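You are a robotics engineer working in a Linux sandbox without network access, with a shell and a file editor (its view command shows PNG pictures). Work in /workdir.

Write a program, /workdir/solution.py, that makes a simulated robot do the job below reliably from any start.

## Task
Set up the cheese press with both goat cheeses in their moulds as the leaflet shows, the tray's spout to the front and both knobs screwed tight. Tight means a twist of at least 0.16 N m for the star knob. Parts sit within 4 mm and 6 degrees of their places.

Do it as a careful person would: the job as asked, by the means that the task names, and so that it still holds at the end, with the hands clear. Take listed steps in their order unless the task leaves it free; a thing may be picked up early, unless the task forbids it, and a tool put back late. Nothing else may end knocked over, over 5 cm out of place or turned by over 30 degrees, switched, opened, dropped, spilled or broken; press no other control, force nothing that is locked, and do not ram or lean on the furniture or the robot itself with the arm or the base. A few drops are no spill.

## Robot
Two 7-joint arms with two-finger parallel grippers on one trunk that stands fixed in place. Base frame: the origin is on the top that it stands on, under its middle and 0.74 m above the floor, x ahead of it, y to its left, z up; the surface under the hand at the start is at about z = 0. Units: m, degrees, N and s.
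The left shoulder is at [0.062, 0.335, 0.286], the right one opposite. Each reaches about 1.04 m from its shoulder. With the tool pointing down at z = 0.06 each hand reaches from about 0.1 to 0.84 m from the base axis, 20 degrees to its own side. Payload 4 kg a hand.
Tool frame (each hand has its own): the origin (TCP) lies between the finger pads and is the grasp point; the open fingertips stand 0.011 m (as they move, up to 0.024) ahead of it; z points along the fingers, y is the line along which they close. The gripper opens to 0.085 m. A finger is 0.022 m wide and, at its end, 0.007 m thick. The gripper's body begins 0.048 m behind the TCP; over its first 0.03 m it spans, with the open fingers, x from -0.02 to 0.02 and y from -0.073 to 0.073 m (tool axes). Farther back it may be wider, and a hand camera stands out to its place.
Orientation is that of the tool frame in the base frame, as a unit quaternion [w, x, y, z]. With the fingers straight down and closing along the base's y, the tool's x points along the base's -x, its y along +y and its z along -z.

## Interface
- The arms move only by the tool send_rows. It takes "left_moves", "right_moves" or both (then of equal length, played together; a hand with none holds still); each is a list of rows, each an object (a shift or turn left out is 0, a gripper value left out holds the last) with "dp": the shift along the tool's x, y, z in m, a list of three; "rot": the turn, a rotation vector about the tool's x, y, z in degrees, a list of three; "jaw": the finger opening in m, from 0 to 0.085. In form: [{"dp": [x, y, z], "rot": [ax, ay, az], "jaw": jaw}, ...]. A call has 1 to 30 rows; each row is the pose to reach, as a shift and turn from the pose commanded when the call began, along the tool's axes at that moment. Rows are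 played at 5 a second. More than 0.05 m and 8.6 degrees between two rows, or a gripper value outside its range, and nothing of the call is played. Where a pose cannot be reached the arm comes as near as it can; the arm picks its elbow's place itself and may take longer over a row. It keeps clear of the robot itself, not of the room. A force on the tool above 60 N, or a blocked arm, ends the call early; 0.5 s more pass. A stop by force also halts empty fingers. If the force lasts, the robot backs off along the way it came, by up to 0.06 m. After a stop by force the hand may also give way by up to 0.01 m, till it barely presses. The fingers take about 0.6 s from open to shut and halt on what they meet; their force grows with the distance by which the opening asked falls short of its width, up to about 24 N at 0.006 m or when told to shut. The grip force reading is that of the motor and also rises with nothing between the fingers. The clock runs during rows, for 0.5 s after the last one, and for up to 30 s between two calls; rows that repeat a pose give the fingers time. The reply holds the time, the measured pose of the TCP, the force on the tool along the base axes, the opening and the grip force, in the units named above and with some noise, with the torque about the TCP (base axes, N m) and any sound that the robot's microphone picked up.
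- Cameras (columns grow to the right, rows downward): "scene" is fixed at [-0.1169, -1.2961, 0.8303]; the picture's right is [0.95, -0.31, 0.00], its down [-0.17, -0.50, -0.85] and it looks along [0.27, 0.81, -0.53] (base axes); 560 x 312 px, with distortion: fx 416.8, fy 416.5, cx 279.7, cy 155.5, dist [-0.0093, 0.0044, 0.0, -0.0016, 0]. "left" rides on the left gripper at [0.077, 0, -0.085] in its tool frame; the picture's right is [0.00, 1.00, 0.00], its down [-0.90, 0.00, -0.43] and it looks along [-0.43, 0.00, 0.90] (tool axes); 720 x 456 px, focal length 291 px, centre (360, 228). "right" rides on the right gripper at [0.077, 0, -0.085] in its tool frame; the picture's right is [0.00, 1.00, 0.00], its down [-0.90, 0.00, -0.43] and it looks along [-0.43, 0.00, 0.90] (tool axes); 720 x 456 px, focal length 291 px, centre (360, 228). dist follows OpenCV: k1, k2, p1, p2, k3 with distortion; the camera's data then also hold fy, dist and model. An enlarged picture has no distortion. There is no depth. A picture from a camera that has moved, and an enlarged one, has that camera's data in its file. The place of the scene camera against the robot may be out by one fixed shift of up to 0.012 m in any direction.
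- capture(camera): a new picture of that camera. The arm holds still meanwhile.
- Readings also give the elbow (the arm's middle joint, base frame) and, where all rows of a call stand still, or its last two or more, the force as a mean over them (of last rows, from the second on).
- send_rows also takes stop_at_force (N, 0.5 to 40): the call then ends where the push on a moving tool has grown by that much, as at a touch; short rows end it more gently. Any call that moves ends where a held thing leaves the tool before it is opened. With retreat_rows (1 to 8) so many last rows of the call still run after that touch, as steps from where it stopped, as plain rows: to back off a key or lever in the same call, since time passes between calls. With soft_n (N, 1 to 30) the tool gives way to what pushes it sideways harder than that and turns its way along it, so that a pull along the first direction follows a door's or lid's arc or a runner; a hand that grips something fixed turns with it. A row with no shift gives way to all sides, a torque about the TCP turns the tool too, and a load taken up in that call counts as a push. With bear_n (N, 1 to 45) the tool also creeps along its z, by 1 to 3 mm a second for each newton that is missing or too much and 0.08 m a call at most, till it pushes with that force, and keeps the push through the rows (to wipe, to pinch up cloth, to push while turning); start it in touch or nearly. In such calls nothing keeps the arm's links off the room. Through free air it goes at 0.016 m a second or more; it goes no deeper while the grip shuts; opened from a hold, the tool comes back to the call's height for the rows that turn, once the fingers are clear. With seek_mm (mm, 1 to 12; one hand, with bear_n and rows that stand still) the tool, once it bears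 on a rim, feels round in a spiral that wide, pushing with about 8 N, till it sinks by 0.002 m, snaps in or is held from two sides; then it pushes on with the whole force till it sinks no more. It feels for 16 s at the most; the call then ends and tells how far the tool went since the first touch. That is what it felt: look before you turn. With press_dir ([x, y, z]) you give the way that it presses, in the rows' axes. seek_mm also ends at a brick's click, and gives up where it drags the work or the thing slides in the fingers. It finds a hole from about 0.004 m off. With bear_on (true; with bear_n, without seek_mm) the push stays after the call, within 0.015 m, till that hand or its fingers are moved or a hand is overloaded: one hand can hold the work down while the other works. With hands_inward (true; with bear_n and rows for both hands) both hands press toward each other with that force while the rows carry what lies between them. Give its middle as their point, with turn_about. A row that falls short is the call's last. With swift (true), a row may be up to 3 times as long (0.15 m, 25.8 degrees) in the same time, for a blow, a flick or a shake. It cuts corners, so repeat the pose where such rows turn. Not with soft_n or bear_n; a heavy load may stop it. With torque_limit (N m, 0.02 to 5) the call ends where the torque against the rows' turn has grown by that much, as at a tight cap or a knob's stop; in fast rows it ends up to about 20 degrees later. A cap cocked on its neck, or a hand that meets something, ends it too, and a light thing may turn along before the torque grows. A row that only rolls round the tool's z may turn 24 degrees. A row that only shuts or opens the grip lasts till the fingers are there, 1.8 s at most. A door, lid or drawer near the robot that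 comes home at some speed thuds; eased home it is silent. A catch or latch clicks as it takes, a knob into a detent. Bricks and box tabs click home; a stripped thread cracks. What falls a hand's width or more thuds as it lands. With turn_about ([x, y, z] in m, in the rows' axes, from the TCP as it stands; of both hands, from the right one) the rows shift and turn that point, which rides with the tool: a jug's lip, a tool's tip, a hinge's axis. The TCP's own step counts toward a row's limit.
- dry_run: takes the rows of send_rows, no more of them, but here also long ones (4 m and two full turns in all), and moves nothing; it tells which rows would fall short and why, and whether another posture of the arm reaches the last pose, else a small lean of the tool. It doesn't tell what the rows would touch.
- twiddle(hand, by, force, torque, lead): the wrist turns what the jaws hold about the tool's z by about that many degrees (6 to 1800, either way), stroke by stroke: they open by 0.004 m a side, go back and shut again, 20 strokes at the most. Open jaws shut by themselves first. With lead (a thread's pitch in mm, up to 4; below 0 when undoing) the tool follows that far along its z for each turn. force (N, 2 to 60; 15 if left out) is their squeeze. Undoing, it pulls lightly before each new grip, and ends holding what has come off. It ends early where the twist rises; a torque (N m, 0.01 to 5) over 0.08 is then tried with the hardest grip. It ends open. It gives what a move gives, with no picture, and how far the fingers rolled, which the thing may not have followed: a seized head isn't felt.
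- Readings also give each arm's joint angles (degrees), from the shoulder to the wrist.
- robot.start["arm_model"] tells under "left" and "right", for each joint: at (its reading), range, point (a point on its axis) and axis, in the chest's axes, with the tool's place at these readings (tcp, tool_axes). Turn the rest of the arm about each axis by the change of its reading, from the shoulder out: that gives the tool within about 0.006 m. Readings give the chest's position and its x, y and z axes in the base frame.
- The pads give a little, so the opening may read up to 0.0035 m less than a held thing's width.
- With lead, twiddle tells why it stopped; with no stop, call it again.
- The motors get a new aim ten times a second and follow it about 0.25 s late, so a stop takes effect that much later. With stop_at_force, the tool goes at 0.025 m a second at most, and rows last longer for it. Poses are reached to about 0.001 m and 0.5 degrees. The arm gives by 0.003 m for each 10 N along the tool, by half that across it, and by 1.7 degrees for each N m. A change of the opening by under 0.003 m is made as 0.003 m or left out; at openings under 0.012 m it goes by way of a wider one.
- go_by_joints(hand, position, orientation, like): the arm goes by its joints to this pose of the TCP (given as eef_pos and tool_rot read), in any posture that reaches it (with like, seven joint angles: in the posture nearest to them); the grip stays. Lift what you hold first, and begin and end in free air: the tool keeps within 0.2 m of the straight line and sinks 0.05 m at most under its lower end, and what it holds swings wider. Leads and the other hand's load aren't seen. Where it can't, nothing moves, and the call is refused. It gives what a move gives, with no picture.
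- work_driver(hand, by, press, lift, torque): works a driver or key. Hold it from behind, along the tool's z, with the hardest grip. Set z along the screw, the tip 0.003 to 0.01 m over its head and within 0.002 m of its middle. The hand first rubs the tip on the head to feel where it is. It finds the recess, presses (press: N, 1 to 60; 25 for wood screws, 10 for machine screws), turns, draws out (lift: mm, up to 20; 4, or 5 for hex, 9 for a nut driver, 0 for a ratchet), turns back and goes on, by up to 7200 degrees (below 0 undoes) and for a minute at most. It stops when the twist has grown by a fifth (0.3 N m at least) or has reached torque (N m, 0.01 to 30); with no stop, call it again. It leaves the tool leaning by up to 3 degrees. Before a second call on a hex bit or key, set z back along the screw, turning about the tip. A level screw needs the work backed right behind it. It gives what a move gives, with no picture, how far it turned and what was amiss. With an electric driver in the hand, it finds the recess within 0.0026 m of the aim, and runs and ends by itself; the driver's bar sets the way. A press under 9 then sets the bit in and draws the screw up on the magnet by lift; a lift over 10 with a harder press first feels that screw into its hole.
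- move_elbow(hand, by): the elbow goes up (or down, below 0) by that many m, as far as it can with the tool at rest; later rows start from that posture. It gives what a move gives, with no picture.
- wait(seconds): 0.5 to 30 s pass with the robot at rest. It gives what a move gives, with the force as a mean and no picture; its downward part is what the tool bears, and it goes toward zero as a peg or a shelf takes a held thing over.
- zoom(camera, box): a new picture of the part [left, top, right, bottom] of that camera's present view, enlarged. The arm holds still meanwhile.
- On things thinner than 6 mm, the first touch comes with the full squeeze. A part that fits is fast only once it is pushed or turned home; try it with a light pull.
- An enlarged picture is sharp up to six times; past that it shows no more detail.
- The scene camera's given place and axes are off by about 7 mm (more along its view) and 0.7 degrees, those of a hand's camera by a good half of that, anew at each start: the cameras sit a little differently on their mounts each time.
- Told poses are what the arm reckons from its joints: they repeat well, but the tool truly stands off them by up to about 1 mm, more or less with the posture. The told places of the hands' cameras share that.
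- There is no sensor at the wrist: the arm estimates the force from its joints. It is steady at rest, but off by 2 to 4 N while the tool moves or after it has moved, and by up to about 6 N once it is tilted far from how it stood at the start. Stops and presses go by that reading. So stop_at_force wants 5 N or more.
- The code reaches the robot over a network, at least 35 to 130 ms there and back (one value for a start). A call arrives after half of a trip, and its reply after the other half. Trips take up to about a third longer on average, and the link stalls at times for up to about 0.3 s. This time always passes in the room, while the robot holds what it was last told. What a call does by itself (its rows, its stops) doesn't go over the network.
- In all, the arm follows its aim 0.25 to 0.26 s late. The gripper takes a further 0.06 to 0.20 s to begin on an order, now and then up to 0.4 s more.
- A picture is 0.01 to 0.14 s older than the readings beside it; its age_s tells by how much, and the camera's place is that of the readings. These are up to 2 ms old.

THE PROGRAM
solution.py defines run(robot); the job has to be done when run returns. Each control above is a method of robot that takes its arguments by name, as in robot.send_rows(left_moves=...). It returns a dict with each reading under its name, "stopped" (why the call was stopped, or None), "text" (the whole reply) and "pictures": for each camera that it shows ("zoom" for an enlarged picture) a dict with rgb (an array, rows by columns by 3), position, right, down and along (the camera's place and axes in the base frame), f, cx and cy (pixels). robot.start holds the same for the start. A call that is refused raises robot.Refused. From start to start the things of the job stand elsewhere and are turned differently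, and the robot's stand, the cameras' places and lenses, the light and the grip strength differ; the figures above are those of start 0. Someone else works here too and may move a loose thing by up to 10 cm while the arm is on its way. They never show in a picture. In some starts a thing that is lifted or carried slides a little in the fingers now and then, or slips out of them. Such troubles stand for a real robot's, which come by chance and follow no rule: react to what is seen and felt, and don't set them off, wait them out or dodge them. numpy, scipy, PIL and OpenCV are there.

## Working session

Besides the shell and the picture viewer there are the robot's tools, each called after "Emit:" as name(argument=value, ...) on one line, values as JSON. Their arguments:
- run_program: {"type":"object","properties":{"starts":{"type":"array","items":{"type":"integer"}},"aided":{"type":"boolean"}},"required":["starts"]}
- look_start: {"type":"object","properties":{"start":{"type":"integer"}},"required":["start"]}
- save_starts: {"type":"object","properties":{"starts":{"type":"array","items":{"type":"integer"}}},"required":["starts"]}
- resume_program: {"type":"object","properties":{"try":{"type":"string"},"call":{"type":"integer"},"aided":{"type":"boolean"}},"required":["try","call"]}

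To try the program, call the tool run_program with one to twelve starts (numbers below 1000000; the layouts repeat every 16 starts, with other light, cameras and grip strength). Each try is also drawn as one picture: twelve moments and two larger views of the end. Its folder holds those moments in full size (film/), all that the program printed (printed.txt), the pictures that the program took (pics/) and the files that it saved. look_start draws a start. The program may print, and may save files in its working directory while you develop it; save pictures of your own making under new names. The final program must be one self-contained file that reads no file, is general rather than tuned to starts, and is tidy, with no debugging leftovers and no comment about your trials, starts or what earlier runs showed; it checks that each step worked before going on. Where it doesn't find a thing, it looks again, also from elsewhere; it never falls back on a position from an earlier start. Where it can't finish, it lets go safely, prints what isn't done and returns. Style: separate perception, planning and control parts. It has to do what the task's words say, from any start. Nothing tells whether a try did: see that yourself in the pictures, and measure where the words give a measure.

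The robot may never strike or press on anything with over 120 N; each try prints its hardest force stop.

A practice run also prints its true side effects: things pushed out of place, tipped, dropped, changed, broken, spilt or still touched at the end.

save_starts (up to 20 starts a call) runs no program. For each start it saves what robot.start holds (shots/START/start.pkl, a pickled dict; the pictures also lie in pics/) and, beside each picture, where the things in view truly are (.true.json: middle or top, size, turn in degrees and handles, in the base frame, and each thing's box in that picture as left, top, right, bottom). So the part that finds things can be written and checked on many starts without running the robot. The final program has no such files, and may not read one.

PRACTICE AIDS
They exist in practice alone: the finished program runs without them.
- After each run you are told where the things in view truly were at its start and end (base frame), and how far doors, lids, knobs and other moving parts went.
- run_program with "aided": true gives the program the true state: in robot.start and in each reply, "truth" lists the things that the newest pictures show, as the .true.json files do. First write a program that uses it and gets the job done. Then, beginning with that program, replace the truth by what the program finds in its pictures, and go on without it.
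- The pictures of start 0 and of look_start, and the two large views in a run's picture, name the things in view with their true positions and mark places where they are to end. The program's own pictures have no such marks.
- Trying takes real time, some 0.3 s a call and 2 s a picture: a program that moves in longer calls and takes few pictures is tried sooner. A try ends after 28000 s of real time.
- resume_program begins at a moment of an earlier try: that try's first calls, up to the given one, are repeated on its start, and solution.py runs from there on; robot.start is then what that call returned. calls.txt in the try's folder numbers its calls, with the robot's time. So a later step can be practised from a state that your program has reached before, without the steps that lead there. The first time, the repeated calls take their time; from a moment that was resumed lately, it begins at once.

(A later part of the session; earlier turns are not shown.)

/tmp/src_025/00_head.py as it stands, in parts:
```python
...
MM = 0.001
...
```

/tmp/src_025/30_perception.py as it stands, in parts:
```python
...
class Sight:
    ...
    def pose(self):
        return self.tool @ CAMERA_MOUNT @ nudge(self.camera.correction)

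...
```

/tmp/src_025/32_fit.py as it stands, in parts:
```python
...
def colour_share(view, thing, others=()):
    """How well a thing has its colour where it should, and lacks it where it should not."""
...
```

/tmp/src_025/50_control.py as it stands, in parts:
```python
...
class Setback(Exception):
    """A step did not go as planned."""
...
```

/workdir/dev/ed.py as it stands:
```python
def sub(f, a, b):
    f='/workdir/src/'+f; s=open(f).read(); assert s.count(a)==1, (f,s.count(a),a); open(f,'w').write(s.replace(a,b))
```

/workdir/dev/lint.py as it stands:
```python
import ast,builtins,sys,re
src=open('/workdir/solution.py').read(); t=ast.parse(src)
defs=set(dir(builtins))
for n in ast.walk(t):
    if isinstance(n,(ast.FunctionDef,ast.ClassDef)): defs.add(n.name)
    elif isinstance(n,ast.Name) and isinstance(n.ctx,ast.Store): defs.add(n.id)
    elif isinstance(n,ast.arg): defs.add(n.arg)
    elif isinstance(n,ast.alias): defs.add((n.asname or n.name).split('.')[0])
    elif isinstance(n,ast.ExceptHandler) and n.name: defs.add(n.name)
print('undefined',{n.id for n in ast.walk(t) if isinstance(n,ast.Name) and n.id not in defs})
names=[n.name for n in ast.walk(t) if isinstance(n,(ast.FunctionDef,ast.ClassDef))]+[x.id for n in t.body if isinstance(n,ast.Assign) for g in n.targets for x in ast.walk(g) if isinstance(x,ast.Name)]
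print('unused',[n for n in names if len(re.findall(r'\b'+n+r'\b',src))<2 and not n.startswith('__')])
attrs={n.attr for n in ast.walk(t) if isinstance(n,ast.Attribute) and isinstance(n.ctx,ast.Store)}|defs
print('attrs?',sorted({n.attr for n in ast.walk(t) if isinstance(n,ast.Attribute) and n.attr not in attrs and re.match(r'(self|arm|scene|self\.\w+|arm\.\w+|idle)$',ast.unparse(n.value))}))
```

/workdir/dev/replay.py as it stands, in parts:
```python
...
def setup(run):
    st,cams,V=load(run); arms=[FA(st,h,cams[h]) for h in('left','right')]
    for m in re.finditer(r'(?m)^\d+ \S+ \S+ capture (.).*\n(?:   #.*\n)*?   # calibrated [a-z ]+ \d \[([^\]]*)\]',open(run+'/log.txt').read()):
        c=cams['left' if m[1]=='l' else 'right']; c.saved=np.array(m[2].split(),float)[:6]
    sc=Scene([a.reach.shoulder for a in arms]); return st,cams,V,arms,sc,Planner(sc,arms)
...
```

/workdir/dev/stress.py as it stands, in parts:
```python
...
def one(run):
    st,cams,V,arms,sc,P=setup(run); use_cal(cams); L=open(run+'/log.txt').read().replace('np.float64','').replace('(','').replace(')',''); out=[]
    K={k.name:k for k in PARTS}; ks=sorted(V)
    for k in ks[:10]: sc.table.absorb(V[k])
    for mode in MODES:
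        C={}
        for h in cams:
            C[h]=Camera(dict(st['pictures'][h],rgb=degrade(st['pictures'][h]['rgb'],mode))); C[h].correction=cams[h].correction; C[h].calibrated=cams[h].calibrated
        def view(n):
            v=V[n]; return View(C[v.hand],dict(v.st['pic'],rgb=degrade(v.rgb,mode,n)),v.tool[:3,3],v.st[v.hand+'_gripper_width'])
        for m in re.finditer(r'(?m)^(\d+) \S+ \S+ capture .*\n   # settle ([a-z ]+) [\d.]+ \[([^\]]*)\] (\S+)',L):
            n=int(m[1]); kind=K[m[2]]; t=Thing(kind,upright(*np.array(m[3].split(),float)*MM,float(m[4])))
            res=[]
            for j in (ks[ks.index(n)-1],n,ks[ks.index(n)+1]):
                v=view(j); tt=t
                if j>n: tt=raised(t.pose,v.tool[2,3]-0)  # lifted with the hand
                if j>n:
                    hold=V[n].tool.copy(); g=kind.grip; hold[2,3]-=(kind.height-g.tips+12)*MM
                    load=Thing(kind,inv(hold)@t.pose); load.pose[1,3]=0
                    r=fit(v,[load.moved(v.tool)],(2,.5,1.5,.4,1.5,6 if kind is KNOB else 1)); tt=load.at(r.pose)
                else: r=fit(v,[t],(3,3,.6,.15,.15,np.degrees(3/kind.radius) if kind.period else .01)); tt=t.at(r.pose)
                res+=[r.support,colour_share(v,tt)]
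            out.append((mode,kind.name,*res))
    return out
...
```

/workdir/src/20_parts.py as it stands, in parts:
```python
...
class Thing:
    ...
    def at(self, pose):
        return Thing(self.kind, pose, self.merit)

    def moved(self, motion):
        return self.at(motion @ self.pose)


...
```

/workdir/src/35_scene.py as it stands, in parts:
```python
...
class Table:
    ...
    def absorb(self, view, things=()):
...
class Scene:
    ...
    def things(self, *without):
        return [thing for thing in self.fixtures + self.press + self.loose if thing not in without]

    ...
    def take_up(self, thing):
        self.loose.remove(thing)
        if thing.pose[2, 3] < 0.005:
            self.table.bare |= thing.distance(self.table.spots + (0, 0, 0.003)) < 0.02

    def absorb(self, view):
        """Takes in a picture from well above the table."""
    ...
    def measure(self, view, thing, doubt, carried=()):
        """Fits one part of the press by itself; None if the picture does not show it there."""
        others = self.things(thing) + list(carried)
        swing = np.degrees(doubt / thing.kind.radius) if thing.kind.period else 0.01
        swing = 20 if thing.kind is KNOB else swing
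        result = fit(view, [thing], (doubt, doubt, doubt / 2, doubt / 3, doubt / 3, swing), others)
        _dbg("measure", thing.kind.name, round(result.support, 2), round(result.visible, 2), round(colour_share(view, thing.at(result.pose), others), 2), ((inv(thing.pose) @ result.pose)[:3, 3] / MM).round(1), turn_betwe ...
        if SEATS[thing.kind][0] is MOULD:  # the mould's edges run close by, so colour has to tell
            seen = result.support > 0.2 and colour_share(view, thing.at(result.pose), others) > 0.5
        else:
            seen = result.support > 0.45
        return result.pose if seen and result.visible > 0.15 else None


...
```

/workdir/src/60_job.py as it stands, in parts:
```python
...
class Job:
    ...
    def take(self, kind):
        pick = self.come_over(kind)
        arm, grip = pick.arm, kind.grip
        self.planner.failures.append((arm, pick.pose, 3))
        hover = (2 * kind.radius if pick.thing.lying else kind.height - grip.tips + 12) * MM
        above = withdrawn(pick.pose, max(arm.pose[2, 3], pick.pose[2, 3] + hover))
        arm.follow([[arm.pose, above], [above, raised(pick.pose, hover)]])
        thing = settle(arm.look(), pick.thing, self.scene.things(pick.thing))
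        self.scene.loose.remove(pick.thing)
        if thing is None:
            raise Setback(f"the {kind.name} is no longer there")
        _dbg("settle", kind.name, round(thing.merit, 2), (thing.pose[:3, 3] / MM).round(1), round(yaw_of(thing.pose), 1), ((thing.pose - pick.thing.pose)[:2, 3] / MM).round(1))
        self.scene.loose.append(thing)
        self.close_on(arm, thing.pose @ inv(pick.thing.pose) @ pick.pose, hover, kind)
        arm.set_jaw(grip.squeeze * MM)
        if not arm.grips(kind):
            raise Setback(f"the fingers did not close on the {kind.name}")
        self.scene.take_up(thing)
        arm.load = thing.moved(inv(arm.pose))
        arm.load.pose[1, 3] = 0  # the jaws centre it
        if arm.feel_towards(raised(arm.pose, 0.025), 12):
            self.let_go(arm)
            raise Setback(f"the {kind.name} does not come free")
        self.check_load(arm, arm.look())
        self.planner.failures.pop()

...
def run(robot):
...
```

```bash
cd /workdir && cat src/40_planning.py; cat /tmp/t25.py; cat /tmp/neg.py; cat /tmp/leaf2.py; cat dev/replay.py
```

```text
# ----------------------------------------------------------------------------
# Planning
# ----------------------------------------------------------------------------

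OPEN = 0.085
MAX_TWIST = 160
STROKE = 240        # degrees through which a hand rolls on a knob
TRAVEL = 0.178      # height at which the fingertips, or a load's underside, cross the table
WALL = 0.02         # how far a hand may stand out over a far edge of the table
TILTS = (0, -8, 8, -16, 16, -24, 24)        # of a hand against a part that stands
STEEP = (-35, 35, -45, 45, -55, 55, -65, 65)    # and against one that is to be stood up


class Reach:
    """Where an arm can go with its elbow up. Twist is 0 with the camera on the far side."""

    def __init__(self, start, name):
        model = start["arm_model"][name]
        chest = frame(start["chest position"], np.transpose(start["chest axes"]))
        joints = carry(chest, model["point"])
        self.shoulder = np.r_[joints[0, :2], joints[1, 2]]
        self.upper = norm(joints[3] - joints[1])
        self.fore = norm(joints[5] - joints[3])
        self.hand = norm(carry(chest, model["tcp"]) - joints[5])
        bends = np.cos(np.radians(model["range"][3]))
        self.longest, self.shortest = np.sqrt(
            self.upper ** 2 + self.fore ** 2 + 2 * self.upper * self.fore * bends)
        self.wrist_bend = model["range"][5][1]
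        self.swing_sense = np.sign(model["axis"][0][2])
        self.roll_sense = -np.sign(np.dot(model["axis"][6], model["tool_axes"][2]))

    def wrist(self, pose):
        return pose[:3, 3] - self.hand * pose[:3, 2] - self.shoulder

    def azimuth(self, pose):
        x, y, _ = self.wrist(pose)
        return np.degrees(np.arctan2(y, x))

    def twist(self, pose, near=0.0):
        return near + wrap(yaw_of(pose) - self.azimuth(pose) - 180 - near)

    def twisted(self, position, twist):
        """The upright pose with this twist."""
        return tool_pose(position, self.azimuth(tool_pose(position, 0)) + 180 + twist)

    def station(self, azimuth, radius, z, twist=0.0):
        return self.twisted(carry(upright(*self.shoulder[:2], z, azimuth), (radius, 0, 0)), twist)

    def margin(self, pose):
        """About how far, in m, the pose lies inside the arm's range."""
        wrist = self.wrist(pose)
        span, level = norm(wrist), norm(wrist[:2])
        cosine = (span ** 2 + self.fore ** 2 - self.upper ** 2) / (2 * span * self.fore)
        rise = np.arctan2(wrist[2], level) - np.arccos(np.clip(cosine, -1, 1))
        forearm = np.r_[np.cos(rise) * wrist[:2] / level, np.sin(rise)]
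        bend = np.degrees(np.arccos(np.clip(forearm @ pose[:3, 2], -1, 1)))
        return min(span - self.shortest, self.longest - span, (self.wrist_bend - bend) * 2 * MM,
                   level - 0.13)

    def lowered(self, pose):
        """The pose, or, where that is too far away, the highest one under it that is not."""
        while self.margin(pose) < 0.008 and norm(self.wrist(pose)[:2]) > 0.4 and pose[2, 3] > 0:
            pose = raised(pose, -0.005)
        return pose

    def crossing(self, start, twist, goal, bow=0.0):
        """Poses from start to goal that pass round the shoulder and spare the wrist's end stop."""
        yaws = [self.azimuth(start) + twist, self.azimuth(goal) + self.twist(goal)]
        leans = [upright(yaw=-yaw - 180) @ pose for yaw, pose in zip(yaws, (start, goal))]
        radii = [norm(pose[:2, 3] - self.shoulder[:2]) for pose in (start, goal)]
        poses = []
        for share in np.linspace(0, 1, 19):
            spot = start[:3, 3] + share * (goal[:3, 3] - start[:3, 3])
            out = spot[:2] - self.shoulder[:2]
            radius = max(norm(out), min(np.interp(share, (0, 1), radii), 0.27))
            spot[:2] = self.shoulder[:2] + unit(out) * (radius + bow * np.sin(np.pi * share))
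            yaw = np.interp(share, (0, 1), yaws) + 180
            rotation = turn((0, 0, yaw)) @ blend(*leans, share)[:3, :3]
            poses.append(self.lowered(frame(spot, rotation)))
        return poses


def arm_gap(reach, pose, other_reach, other_pose):
    """Level distance between two arms, each taken as the line from its shoulder to its hand."""
    lines = [np.linspace(arm.shoulder[:2], at[:2, 3], 12)
             for arm, at in ((reach, pose), (other_reach, other_pose))]
    return norm(lines[0][:, None] - lines[1], axis=2).min()


def effort(arm, pose):
    """About how many seconds an arm takes to a pose."""
    return max(gap(pose, arm.pose) / 0.2, abs(arm.reach.twist(pose) - arm.twist) / 40)


def in_line(pose, other):
    """Whether a hand passes close by the other pose on its way down to this one."""
    return gap(withdrawn(pose, other[2, 3]), other) < 0.025


def hold_on(kind, yaw, tilt, offset=None):
    """The tool's pose in the frame of a part that it holds, tilted about its closing line."""
    grip, sine, cosine = kind.grip, abs(np.sin(np.radians(tilt))), np.cos(np.radians(tilt))
    lowest = grip.tips * (0.55 if tilt in STEEP else 1)
    offset = grip.offsets[0] if offset is None else offset
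    pads = tool_pose((0, 0, (lowest + 11 * sine + 7 * cosine) * MM), yaw)
    return (pads @ frame((-offset * MM, 0, 0), turn((0, tilt + grip.lean, 0)))
            @ frame((0, 0, 0.007 - fingertip(grip.width * MM))))


def hold_of(load):
    """The tool's pose on its load. Where the rods fix the hand's lean, the part levels itself."""
    hold = inv(load.pose)
    tilt = turn_between(hold, hold_on(load.kind, yaw_of(hold), 0))
    if load.kind.grip.lean and norm(tilt) < 6:
        return frame(rotation=turn(hold[:3, :3] @ tilt)) @ hold
    return hold


def turned_alike(pose, kind):
    """The poses that a part's symmetry makes as good as this one."""
    step = kind.period if kind.period > 90 else 15
    return [pose @ upright(yaw=yaw) for yaw in np.arange(0, 360, step)]


def holds_on(thing):
    """The holds on a loose part, each with the poses of the tool that give it."""
    kind = thing.kind
    if thing.lying:
        holds = [hold_on(kind, yaw, tilt) for yaw, tilt in product((0, 180), STEEP)]
        balls = hand_balls(kind.grip.release * MM)
        return [(hold, [thing.pose @ hold]) for hold in holds
                if lean_of(thing.pose @ hold) > 110 and underside(hold, balls) > 0.001]
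    holds = [hold_on(kind, *way) for way in product(kind.grip.yaws, TILTS, kind.grip.offsets)]
    return [(hold, [pose @ hold for pose in turned_alike(thing.pose, kind)]) for hold in holds]


def bulk(opening, load=None):
    """Balls in the tool frame that fill out the hand and outline its load."""
    if load is None:
        return hand_balls(opening)
    points = load.kind.shape.points[::5]
    points = carry(load.pose, np.vstack([points, points * (1, 1, 0)]))
    return np.vstack([hand_balls(opening), np.c_[points, np.zeros(len(points))]])


def swept(poses, balls):
    """The middles and radii of the balls at all of these poses."""
    middles = np.vstack([carry(pose, balls[:, :3]) for pose in poses])
    return middles, np.tile(balls[:, 3], len(poses))


def underside(pose, balls):
    """The height of the lowest point of a hand."""
    return (carry(pose, balls[:, :3])[:, 2] - balls[:, 3]).min()


def travel_height(pose, balls):
    """The height of the TCP at which everything on a hand clears the press."""
    return TRAVEL + pose[2, 3] - underside(pose, balls)


def overhead(reach, pose, balls):
    """The pose over a working pose that the hand comes to and looks from."""
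    return reach.lowered(withdrawn(pose, max(travel_height(pose, balls), pose[2, 3] + 0.02)))


def best_first(options):
    """Sorts tuples that begin with a cost, and leaves out those whose cost is infinite."""
    feasible = [option for option in options if option[0] < np.inf]
    return sorted(feasible, key=lambda option: option[0])


@dataclass
class Pick:
    """A way to take a part."""
    cost: float
    arm: object
    thing: Thing
    pose: np.ndarray    # of the tool
    hold: np.ndarray    # of the tool in the part's frame
    place: np.ndarray   # of the tool at the seat; None where the part has to be put aside first


class Planner:
    """Chooses where to look from, which hand takes a part and how, and the ways between."""

    def __init__(self, scene, arms):
        self.scene = scene
        self.arms = arms
        self.failures = []  # arms, the poses at which they had no luck, and the cost of a repeat

    def other(self, arm):
        return self.arms[arm is self.arms[0]]

    # Costs

    def over_edge(self, poses, balls):
        points, radii = swept(poses, balls)
        return (self.scene.table.overhang(points)[1] + radii).max()

    def crowding(self, poses, balls, least, ample, without=None, wall=WALL):
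        """A cost for each thing that the balls come nearer to than is ample; inf under `least`."""
        points, radii = swept(poses, balls)
        over_edge = self.over_edge(poses, balls)
        if over_edge > wall or (points[:, 2] - radii).min() < -0.001:
            return np.inf
        cost = max(over_edge + 0.02, 0) / 0.02
        for thing in self.scene.things(without):
            near = norm(points[:, :2] - thing.pose[:2, 3], axis=1) < thing.kind.radius * MM + 0.1
            room = (thing.distance(points[near]) - radii[near]).min(initial=1)
            cost += np.inf if room < least else 3 * max(1 - room / ample, 0) ** 2
        return cost

    def ill_luck(self, arm, pose):
        """A cost for being like the poses that have failed."""
        def likeness(failed):
            return np.exp(-(norm(turn_between(pose, failed)) / 18) ** 2)

        return sum(0.5 + (tried is arm) * cost * likeness(failed)
                   for tried, failed, cost in self.failures if in_line(pose, failed))

    def stance(self, arm, pose, opening, lift, without=None):
        """What it costs to work at a pose, and to come to it from `lift` above."""
        margin = min(arm.reach.margin(pose), arm.reach.margin(raised(pose, lift)))
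        twist, balls = abs(arm.reach.twist(pose)), hand_balls(opening)
        if margin < 0.006 or twist > MAX_TWIST:
            return np.inf
        top = overhead(arm.reach, pose, balls)
        column = [blend(pose, top, share ** 2) for share in np.linspace(0, 1, 8)]
        trespass = max(0.33 - norm(pose[:2, 3] - self.other(arm).reach.shoulder[:2]), 0)
        return (2 * max(1 - margin / 0.05, 0) + (twist / MAX_TWIST) ** 4 + 12 * trespass
                + self.ill_luck(arm, pose) + self.crowding(column, balls, 0.0015, 0.02, without))

    # Ways

    def route(self, arm, goal, pick=None):
        """Legs up, across and down from where the arm is, or from a pick; None without a way."""
        start, twist, load = arm.pose, arm.twist, arm.load
        if pick:
            start, load = pick.pose, pick.thing.at(inv(pick.hold))
            twist = arm.reach.twist(start)
        balls = bulk(OPEN, load)
        wall = max(WALL, self.over_edge([start], balls) + 0.003)
        lowest = max(max(pose[2, 3], travel_height(pose, balls)) for pose in (start, goal))
        best, best_cost = None, np.inf
        for rise, bow in product((0, 0.06, 0.12, 0.18), (0, -0.05, -0.1, 0.1)):
            cost = 6 * rise + 4 * abs(bow)
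            if cost < best_cost:
                poses = arm.reach.crossing(withdrawn(start, lowest + rise), twist,
                                           withdrawn(goal, lowest + rise), bow)
                cost += self.crowding(poses[1:], balls, 0.004, 0.025, pick and pick.thing, wall)
                if cost < best_cost and min(map(arm.reach.margin, poses[1:-1])) > 0:
                    best, best_cost = poses, cost
        return best and [[start, best[0]], best, [best[-1], goal]]

    def in_the_open(self, pose):
        """Whether a hand here is well clear of the walls and of the mast."""
        return self.scene.table.wall_room(pose[:3, 3]) > 0.13 and norm(pose[:2, 3]) > 0.2

    def parkings(self, arm, poses):
        """Better places than its own for the other arm to wait while this one passes the poses."""
        idle = self.other(arm)

        def room(spot):
            return min(arm_gap(arm.reach, pose, idle.reach, spot) for pose in poses)

        def cost(spot):
            over_edge = max(self.scene.table.overhang(spot[None, :3, 3])[0, 0] + 0.1, 0)
            return 0.15 * over_edge + 0.003 * effort(idle, spot) - min(room(spot), 0.4)

        present = room(idle.pose)
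        if present > 0.3:
            return []
        spots = [idle.reach.station(azimuth, 0.26, 0.42) for azimuth in range(-110, 111, 10)]
        return sorted((spot for spot in spots if self.in_the_open(spot)
                       and room(spot) > present + 0.02), key=cost)

    # Places to look from

    def lookouts(self):
        """(cost, arm, pose) for the places to look for parts from, the most promising first."""
        table, options = self.scene.table, []
        interest, tall = table.interest(), self.scene.fixtures + self.scene.press
        for arm, azimuth, radius, twist in product(self.arms, range(-108, 109, 18),
                                                   (0.26, 0.38, 0.5), (-120, -60, 0, 60, 120)):
            pose = arm.reach.station(azimuth, radius, 0.36, twist)
            if (arm.reach.margin(pose) > 0.01 and self.in_the_open(pose) and not arm.load
                    and table.overhang(pose[None, :3, 3])[0, 0] < 0.08):
                gain = interest[table.covered(Sight(arm.camera, pose, OPEN), tall)].sum()
                other = self.other(arm)
                in_the_way = arm_gap(arm.reach, pose, other.reach, other.pose) < 0.3
                options.append((-gain / (6 + effort(arm, pose) + 4 * in_the_way), arm, pose))
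        return best_first(options)

    def close_lookouts(self, thing, offsets, merit):
        """(cost, arm, pose) for places at these offsets from a thing, by what shows from there."""
        options = []
        for arm, offset, twist in product(self.arms, offsets, range(-150, 151, 30)):
            pose = arm.reach.twisted(carry(levelled(thing.pose, 0.21), (*offset, 0)), twist)
            if (arm.reach.margin(pose) > 0.01 and self.in_the_open(pose) and not arm.load
                    and self.crowding([pose], hand_balls(OPEN), 0.02, 0.02) < np.inf):
                options.append((0.02 * effort(arm, pose) - merit(Sight(arm.camera, pose, OPEN)),
                                arm, pose))
        return best_first(options)

    def base_lookouts(self):
        """The places that show the base and a long face of it."""
        base = self.scene.base

        def merit(sight):
            return sight.shows(base.outline).mean() * max(
                face_in_view(sight, base, side, self.scene.things(base)) for side in (-1, 1))

        offsets = product((-0.1, 0, 0.1), (-0.3, -0.22, -0.14, 0.14, 0.22, 0.3))
        return self.close_lookouts(base, offsets, merit)

    def seat_lookouts(self, thing):
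        """The places that show a part on its seat to a camera that can measure it."""
        def merit(sight):
            shown = unhidden(sight, thing.outline, self.scene.press).mean()
            return 2 * shown if sight.camera.calibrated else -np.inf

        return self.close_lookouts(thing, product((-0.08, 0, 0.08), repeat=2), merit)

    def calibration_poses(self, arm, thing):
        """Poses over a thing that differ in turn, height and place; None if there is no room."""
        x, y = thing.pose[:2, 3] - arm.reach.shoulder[:2]
        radius, sense = np.clip(np.hypot(x, y), 0.28, 0.6), 1 if arm.twist < 0 else -1
        poses = [arm.reach.station(np.degrees(np.arctan2(y, x) + sense * aside / radius), radius, z,
                                   sense * twist)
                 for aside, z, twist in ((0, 0.21, -100), (0.1, 0.3, -30), (-0.08, 0.2, 30),
                                         (0, 0.29, 100))]
        outline = carry(thing.pose, thing.kind.shape.points)
        shown = min(Sight(arm.camera, pose, OPEN).shows(outline).mean() for pose in poses)
        usable = (shown > 0.4 and min(map(arm.reach.margin, poses)) > 0.005
                  and self.crowding(poses, hand_balls(OPEN), 0.015, 0.015) < 2)
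        return poses if usable else None

    def sighting(self, arm, pose):
        """A pose over this one, or beside that, from which the base shows past the load."""
        balls = bulk(OPEN, arm.load)
        above = overhead(arm.reach, pose, balls)
        outline = carry(self.scene.base.pose, BASE.shape.points)

        def cost(pose):
            sight = Sight(arm.camera, pose, arm.opening)
            screens = [arm.load.moved(pose), *self.scene.fitted.values()]
            shown = unhidden(sight, outline, screens, 2 * MM).mean()
            return (self.stance(arm, pose, OPEN, 0) + self.crowding([pose], balls, 0, 0.02)
                    + 5 * gap(pose, above) + gap(pose, arm.pose) - 20 * min(shown, 0.28))

        shifts = [(0, 0, 0), (-0.08, 0, 0)] + [(0, y, 0) for y in (-0.11, 0.11, -0.16, 0.16)]
        return min((above @ frame(shift) for shift in shifts), key=cost)

    # Taking and setting down

    def placings(self, arm, kind, hold, seats):
        """(cost, key, tool pose) for each way to set a held part on the seats, the best first."""
        options = []
        for key, seat in seats:
            lift = max(TRAVEL - 0.01 - seat[2, 3], 0.02) if seat[2, 3] > 0.02 else 0.08
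            for pose in turned_alike(seat, kind):
                cost = self.stance(arm, pose @ hold, kind.grip.release * MM, lift)
                options.append((cost, key, pose @ hold))
        return best_first(options)

    def seatings(self, arm, kind, hold):
        """The ways to set a held part into the press."""
        if tilted(hold) or norm(hold[:2, 3]) > (kind.grip.offsets[0] + 25) * MM:
            return []
        seats = [(index, raised(self.scene.seat(kind, index), kind.grip.drop * MM))
                 for index in self.scene.free_seats(kind)]
        return self.placings(arm, kind, hold, seats)

    def asides(self, arm, kind, hold):
        """The ways to put a held part on the table, where a hand that can seat it can take it."""
        table, things = self.scene.table, self.scene.things()
        regrips = list(product(self.arms, [hold_on(kind, yaw, 0) for yaw in kind.grip.yaws]))
        regrips = [(taker, regrip) for taker, regrip in regrips
                   if self.seatings(taker, kind, regrip)] or regrips
        spots = table.spots[table.bare]
        rooms = np.min([norm(spots[:, None] - table.spots[~table.bare], axis=2).min(1)]
                       + [thing.distance(spots + (0, 0, 0.01)) for thing in things], axis=0)
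        options = []
        for spot, room in zip(spots, rooms - kind.radius * MM):
            pose = tool_pose(spot + (0, 0, 0.05), 0)
            margin = min(arm.reach.margin(pose),
                         max(taker.reach.margin(pose) for taker, _ in regrips))
            if room > 0.005 and margin > 0.02:
                options.append((0.03 * gap(pose, arm.pose) - min(room, 0.06) - min(margin, 0.08)
                                + 0.4 * max(0.18 - spot[0], 0), spot))
        chosen = []
        for _, spot in best_first(options):
            if len(chosen) < 5 and all(norm(spot - other) > 0.05 for other in chosen):
                chosen.append(spot)
        yaws = range(0, int(kind.period), 45) if kind.period > 90 else (0,)
        seats = [[(None, upright(*spot, yaw))] for spot in chosen for yaw in yaws]
        return best_first(
            (cost + onward, None, pose) for seat in seats
            for onward, _, _ in best_first(way for taker, regrip in regrips
                                           for way in self.placings(taker, kind, regrip, seat))[:1]
            for cost, _, pose in self.placings(arm, kind, hold, seat))

    def picks(self, kind):
        """The ways to take a loose part of this kind, the best first."""
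        options, lift = [], max(kind.height - kind.grip.tips + 20, 50) * MM
        for arm, thing in product(self.arms, self.scene.of_kind(kind)):
            for hold, poses in holds_on(thing):
                seatings = self.seatings(arm, kind, hold)
                onward, _, place = seatings[0] if seatings else (38 - lean_of(hold) / 6, None, None)
                for pose in poses:
                    cost = (self.stance(arm, pose, kind.grip.opening * MM, lift, thing) + onward
                            + 0.1 * effort(arm, pose) - 2 * thing.merit
                            + 15 * (not arm.camera.calibrated) + 12 * (1 + pose[2, 2]))
                    options.append(Pick(cost, arm, thing, pose, hold, place))
        return sorted((pick for pick in options if pick.cost < np.inf), key=lambda pick: pick.cost)

    def turnings(self, knob):
        """(cost, arm, tool pose) for the ways to take hold of a knob on its rod."""
        hold = hold_on(KNOB, 0, 0)
        return best_first(
            (cost + 0.4 * effort(arm, pose) + 15 * (not arm.camera.calibrated), arm, pose)
            for arm in self.arms
            for cost, _, pose in self.placings(arm, KNOB, hold, [(None, knob.pose)]))

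    def roll_range(self, arm):
        """The twists between which a hand on a knob can roll freely."""
        def free(twist):
            pose = arm.reach.twisted(arm.pose[:3, 3], twist)
            return self.crowding([pose], hand_balls(KNOB.grip.opening * MM), 0.0015, 0.02) < np.inf

        return [[arm.twist, *takewhile(free, np.linspace(arm.twist, end, 12))][-1]
                for end in (-STROKE / 2, STROKE / 2)]
exec(open('/workdir/dev/replay.py').read())
def _dbg(*a):
    if a[0] in('labels','measure'): print('   ',*a)
for run,last in (('runs/024_start23',22),('runs/024_start17',17)):
    st,cams,V,arms,sc,P=setup(run)
    for k in (-1,0): sc.table.absorb(V[k])
    for k in sorted(V):
        if k>last: break
        t0=time.time(); sc.absorb(V[k]); print(k,'leaf',sc.leaflet and ((sc.leaflet.pose[:2,3]/MM).round(),round(yaw_of(sc.leaflet.pose))),'base',(sc.base.pose[:2,3]/MM).round(),round(yaw_of(sc.base.pose)),sc.front_known,len(sc.loose),f'{time.time()-t0:.1f}s')
t0=time.time(); print(len(P.base_lookouts()),time.time()-t0)
use_cal(cams); sc.loose=[]
for kind in (TRAY,PLATE,MOULD):
    for i in range(kind.count): sc.fitted[kind,i]=Thing(kind,sc.seat(kind,i))
sc.track_press(V[244])
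for i in (0,1):
    ch=Thing(CHEESE,sc.seat(CHEESE,i)); print((ch.pose[:3,3]/MM).round(),sc.measure(V[244],ch,2.0) is not None)
t0=time.time(); L=P.seat_lookouts(ch); print(len(L),time.time()-t0,[(round(c,2),a.name,(p[:2,3]/MM).round()) for c,a,p in L[:4]])
exec(open('/workdir/dev/replay.py').read())
def _dbg(*a): pass
from multiprocessing import Pool
def one(run):
    st,cams,V,arms,sc,P=setup(run); use_cal(cams); L=open(run+'/log.txt').read(); out=[]
    for m in re.finditer(r'(?m)^(\d+) \S+ \S+ capture .*\n(?:   # press.*\n)   # measure (mould|cheese|follower) ',L):
        v=V[int(m[1])]
        if v.tool[2,3]>0.215 or tilted(v.tool): continue
        r=fit(v,[Thing(MOULD,upright(*v.tool[:2,3],0.041))],(3,3,.3,.1,.1,.01))
        if r.support<0.5: continue
        mo=Thing(MOULD,r.pose)
        for kind,z in ((CHEESE,0),(FOLLOWER,0.034)):
            t=Thing(kind,raised(mo.pose,z)); q=fit(v,[t],(2,2,1,.66,.66,.01),[mo])
            out.append((kind.name,m[2],round(q.support,2),round(colour_share(v,t.at(q.pose),[mo]),2),run[-11:],int(m[1])))
    return out
runs=sorted(glob.glob('/workdir/runs/024_*')+glob.glob('/workdir/runs/020_*')+glob.glob('/workdir/runs/017_*'))
with Pool(2) as p: R=sum(p.map(one,runs),[])
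for kind in ('cheese','follower'):
    for stage in ('mould','cheese','follower'):
        a=np.array([r[2:4] for r in R if r[:2]==(kind,stage)]); print(kind,'after',stage,len(a),'support',np.percentile(a[:,0],[0,5,50,95,100]),'colour',np.percentile(a[:,1],[0,5,50,95,100]))
print(sorted([r for r in R if r[:2]==('cheese','mould')],key=lambda r:-r[3])[:6])
print(sorted([r for r in R if r[:2]==('cheese','cheese')],key=lambda r:r[3])[:6])
exec(open('/workdir/dev/replay.py').read())
def _dbg(*a): pass
from multiprocessing import Pool
TL={}
for s,run in survey_runs().items():
    L=[t for f in sorted(glob.glob(run+'/pics/*.pkl')) for t in (pickle.load(open(f,'rb')).get('truth') or []) if t['name']=='leaflet']
    L+=[t for f in glob.glob(f'/workdir/shots/{s}/pics/*.true.json') for t in json.load(open(f))['things'] if t['name']=='leaflet']
    if L: TL[s]=truth_things([L])[0].pose
pickle.dump(TL,open('/tmp/TL.pkl','wb'))
print({s:(*(p[:2,3]/MM).round().astype(int).tolist(),round(yaw_of(p))) for s,p in sorted(TL.items())})
air=np.array(list(product(np.arange(-0.18,1.0,0.03),np.arange(-1.1,1.1,0.03),(0.02,0.08,0.14))))
def one(run):
    s=int(run.split('start')[1])%16
    st,cams,V,arms,sc,P=setup(run); T=TL.get(s,np.eye(4)); out=[]; cands=[]
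    for k in (-1,0): sc.table.absorb(V[k])
    empty=np.zeros(len(air),bool); hist=[]
    def emp(t): return empty[t.distance(air)<-0.005].mean()
    for k in sorted(V)[:14]:
        v=V[k]; sc.table.absorb(v)
        sh=v.shows(air); m=cv2.erode(v.mask(TABLE),np.ones((9,9)))
        empty[sh]|=sample(m,v.project(air[sh])[None])[0]>0
        for t in detect(plan_of(v,sc.table,0.006),LEAFLET,sc.table,[sc.robot]):
            cands.append(t); out.append((k,round(float(t.merit),2),int(gap(t.pose,T)/MM),round(float(emp(t)),2)))
    return run,[o+(round(float(emp(t)),2),) for o,t in zip(out,cands)],round(float(emp(Thing(LEAFLET,T))),2)
runs=sorted(glob.glob('/workdir/runs/024_*')+glob.glob('/workdir/runs/020_start[168]')+glob.glob('/workdir/runs/020_start11')+glob.glob('/workdir/runs/017_start1'))
with Pool(2) as p: R=p.map(one,runs)
for run,out,e in R: print(run[-11:],e,out)
exec(open('/workdir/dev/ds.py').read())
class FA:
    def __init__(s,st,name,cam):
        s.name=name; s.reach=Reach(st,name); s.camera=cam; s.load=None; s.pose=tool_pose(st[name+'_eef_pos'],0); s.opening=OPEN
    @property
    def twist(s): return s.reach.twist(s.pose)
def setup(run):
    st,cams,V=load(run); arms=[FA(st,h,cams[h]) for h in('left','right')]
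    for m in re.finditer(r'(?m)^\d+ \S+ \S+ capture (.).*\n(?:   #.*\n)*?   # calibrated [a-z ]+ \d \[([^\]]*)\]',open(run+'/log.txt').read()):
        c=cams['left' if m[1]=='l' else 'right']; c.saved=np.array(m[2].split(),float)[:6]
    sc=Scene([a.reach.shoulder for a in arms]); return st,cams,V,arms,sc,Planner(sc,arms)
def use_cal(cams):
    for c in cams.values():
        if hasattr(c,'saved'): c.correction=c.saved; c.calibrated=True
```

```bash
cd /workdir && cat dev/ds.py | head -60; ls runs | tail -30; nproc; df -h /workdir | tail -1
```

```text
import pickle,sys,glob,json,time,re
exec(''.join(open(f).read() for f in sorted(glob.glob('/workdir/src/*.py')))); sys.path.insert(0,'/workdir/dev'); from mont import mont
def _dbg(*a): print('#',*a)
np.set_printoptions(precision=2,suppress=True,linewidth=170)
NAMES={'press base':BASE,'whey tray':TRAY,'drain plate':PLATE,'cheese mould':MOULD,'fresh goat cheese':CHEESE,'wooden follower':FOLLOWER,'press beam':BEAM,'star knob':KNOB,'leaflet':LEAFLET}
def truth_things(lists):
    T={}
    for l in lists:
        for t in l or []:
            if t['name'] in NAMES:
                p=upright(*t['centre'][:2],t['foot_top_z'][0],t['yaw'])
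                if t['name']=='whey tray': p=p@frame((0,.0165,0))
                T[(t['name'],tuple(t['centre']))]=Thing(NAMES[t['name']],p)
    return list(T.values())
def load(run):
    st=pickle.load(open(run+'/start.pkl','rb')); cams={h:Camera(st['pictures'][h]) for h in('left','right')}
    V={}
    def mk(h,pic,r):
        v=View(cams[h],pic,r[h+'_eef_pos'],r[h+'_gripper_width']); v.rgb=pic['rgb']; v.st=r; v.hand=h; return v
    for k,h in((-1,'left'),(0,'right')): V[k]=mk(h,st['pictures'][h],st)
    pk=sorted(glob.glob(run+'/pics/*.pkl')); pn=sorted([f for f in glob.glob(run+'/pics/*.png') if '/000_' not in f],key=lambda f:int(f.split('/')[-1].split('_')[0]))
    for a,b in zip(pk,pn):
        r=pickle.load(open(a,'rb')); V[r['n']]=mk(r['call'][1]['camera'],dict(r['pic'],rgb=cv2.imread(b)[...,::-1].copy()),r)
    return st,cams,V
def draw(v,things,im=None,col=(0,0,255),k=1):
    if im is None: im=cv2.resize(v.rgb[...,::-1],None,fx=k,fy=k,interpolation=cv2.INTER_CUBIC)
    for t in things:
        P,_=t.kind.shape.edges(carry(inv(t.pose),v.eye))
        for u in (v.project(carry(t.pose,P))+.5)*k-.5:
            if np.abs(u).max()<5000: cv2.circle(im,tuple(int(x) for x in np.round(u*8)),6,col,-1,16,3)
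    return im
def survey_runs(): return {int(r.split('start')[1]):r for r in glob.glob('/workdir/runs/01[01]_start*')}
023_start0
023_start10
023_start13
023_start5
023_start6
023_start7
024_start16
024_start17
024_start20
024_start21
024_start22
024_start23
024_start24
024_start26
024_start27
024_start28
024_start29
024_start30
025_start18
025_start19
025_start25
025_start31
025_start32
025_start33
025_start38
025_start39
025_start40
025_start42
025_start43
025_start45
2
/dev/vda        252G  4.3G   77G   6% /
```

```bash
cd /workdir && sed -i "s#runs=sorted(glob.glob('/workdir/runs/024_\*').*#runs=sorted(glob.glob('/workdir/runs/024_*')+glob.glob('/workdir/runs/025_*'))#" /tmp/neg.py && time timeout 560 python3 /tmp/neg.py
```

```text
cheese after mould 46 support [0.17 0.19 0.33 0.44 0.5 ] colour [0.   0.   0.   0.33 0.45]
cheese after cheese 45 support [0.27 0.43 0.62 0.75 0.79] colour [1. 1. 1. 1. 1.]
cheese after follower 39 support [0.14 0.19 0.31 0.43 0.44] colour [0.   0.   0.   0.05 0.12]
follower after mould 46 support [0.08 0.09 0.19 0.25 0.27] colour [0. 0. 0. 0. 0.]
follower after cheese 45 support [0.17 0.2  0.27 0.34 0.36] colour [0.   0.   0.   0.14 0.25]
follower after follower 39 support [0.39 0.43 0.54 0.64 0.67] colour [0.99 1.   1.   1.   1.  ]
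[('cheese', 'mould', np.float64(0.29), np.float32(0.45), '024_start30', 113), ('cheese', 'mould', np.float64(0.33), np.float32(0.39), '025_start31', 121), ('cheese', 'mould', np.float64(0.17), np.float32(0.35), '025_start40', 153), ('cheese', 'mould', np.float64(0.2), np.float32(0.28), '025_start45', 132), ('cheese', 'mould', np.float64(0.35), np.float32(0.25), '024_start26', 146), ('cheese', 'mould', np.float64(0.27), np.float32(0.25), '024_start27', 132)]
[('cheese', 'cheese', np.float64(0.61), np.float32(1.0), '024_start16', 162), ('cheese', 'cheese', np.float64(0.52), np.float32(1.0), '024_start16', 186), ('cheese', 'cheese', np.float64(0.61), np.float32(1.0), '024_start17', 211), ('cheese', 'cheese', np.float64(0.27), np.float32(1.0), '024_start17', 244), ('cheese', 'cheese', np.float64(0.76), np.float32(1.0), '024_start20', 150), ('cheese', 'cheese', np.float64(0.59), np.float32(1.0), '024_start20', 174)]
real	0m36.620s
user	1m5.723s
sys	0m3.091s
```

```bash
cd /workdir && cat > /tmp/e5.py <<'EOF'
exec(open('/workdir/dev/ed.py').read())
sub('35_scene.py','seen = result.support > 0.2 and colour_share(view, thing.at(result.pose), others) > 0.5','seen = result.support > 0.2 and colour_share(view, thing.at(result.pose), others) > 0.7')
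EOF
python3 /tmp/e5.py
cat > /tmp/surv.py <<'EOF'
exec(open('/workdir/dev/replay.py').read())
def _dbg(*a): pass
from multiprocessing import Pool
import ast
def one(run):
    st,cams,V,arms,sc,P=setup(run); L=open(run+'/log.txt').read()
    # views absorbed before the first settle
    cut=L.index('# settle'); head=L[:cut]
    ks=[int(m[1]) for m in re.finditer(r'(?m)^(\d+) \S+ \S+ capture .*\n(?:   #.*\n)*?   # scene',head)]
    old=re.findall(r'# scene (\[.*\]) \[',head)[-1]
    calk=[int(m[1]) for m in re.finditer(r'(?m)^(\d+) \S+ \S+ capture .*\n(?:   #.*\n)*?   # calibrated',head)]
    for k in (-1,0): sc.table.absorb(V[k])
    for k in [-1,0]+ks:
        if k in calk and hasattr(V[k].camera,'saved'): V[k].camera.correction=V[k].camera.saved; V[k].camera.calibrated=True
        if k in calk: k=sorted(j for j in V if j<=k)[-3]
        sc.absorb(V[k])
    new=[(t.kind.name[:4], *(t.pose[:2, 3] / MM).round().astype(int).tolist(), round(float(t.merit), 2)) for t in sc.things(sc.robot)]
    old=[(o[0],o[1],o[2],o[4]) for o in ast.literal_eval(old)]
    extra=[n for n in new if not any(o[0]==n[0] and np.hypot(o[1]-n[1],o[2]-n[2])<15 for o in old)]
    miss=[o for o in old if not any(o[0]==n[0] and np.hypot(o[1]-n[1],o[2]-n[2])<15 for n in new)]
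    return run[-11:],len(ks),len(old),len(new),'extra',extra,'miss',miss,(sc.table.corners.min(0)/MM).round(),(sc.table.corners.max(0)/MM).round(),round(cv2.contourArea(sc.table.corners),3)
runs=sys.argv[1:]
with Pool(2) as p:
    for r in p.imap(one,runs): print(*r,flush=True)
EOF
time timeout 570 python3 /tmp/surv.py runs/025_*
```

```text
025_start18 7 13 13 extra [] miss [] [-195. -747.] [770. 543.] 1.147
025_start19 7 13 13 extra [] miss [] [ -51. -799.] [831. 504.] 1.081
025_start25 7 13 13 extra [('moul', 336, 181, 0.67)] miss [('moul', 327, 197, 0.62)] [ -48. -798.] [826. 501.] 1.07
025_start31 7 13 13 extra [] miss [] [ -51. -800.] [825. 498.] 1.062
025_start32 10 11 13 extra [('chee', 300, -607, 0.78), ('chee', 187, -574, 0.76)] miss [] [ -99. -851.] [778. 452.] 1.128
025_start33 6 13 13 extra [] miss [] [-373. -581.] [1036.  948.] 1.107
025_start38 7 13 13 extra [] miss [] [-290. -644.] [1042.  877.] 1.07
025_start39 7 13 13 extra [] miss [] [-120. -849.] [770. 453.] 1.07
025_start40 7 13 13 extra [] miss [] [-374. -649.] [1048.  878.] 1.098
025_start42 7 13 13 extra [] miss [] [ -51. -807.] [829. 502.] 1.082
025_start43 8 13 13 extra [] miss [] [-299. -623.] [1068.  911.] 1.093
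025_start45 6 13 13 extra [] miss [] [ -51. -798.] [827. 502.] 1.093
real	2m23.435s
user	4m39.244s
sys	0m2.992s
```

```bash
cd /workdir && cat > /tmp/e6.py <<'EOF'
exec(open('/workdir/dev/ed.py').read())
sub('60_job.py','''        self.scene.take_up(thing)
        arm.load = thing.moved(inv(arm.pose))
''','''        arm.load = thing.moved(inv(arm.pose))
''')
sub('60_job.py','''            raise Setback(f"the {kind.name} does not come free")
''','''            raise Setback(f"the {kind.name} does not come free")
        self.scene.take_up(thing)
''')
EOF
python3 /tmp/e6.py && ./build.sh && python3 dev/lint.py; cat src/*.py | awk 'length>100 && !/_dbg/'; rm -rf /tmp/src_026; cp -r src /tmp/src_026; python3 -c "import solution"
```

```text
2331 solution.py
undefined set()
unused []
attrs? ['append', 'pop', 'remove', 'update']
```

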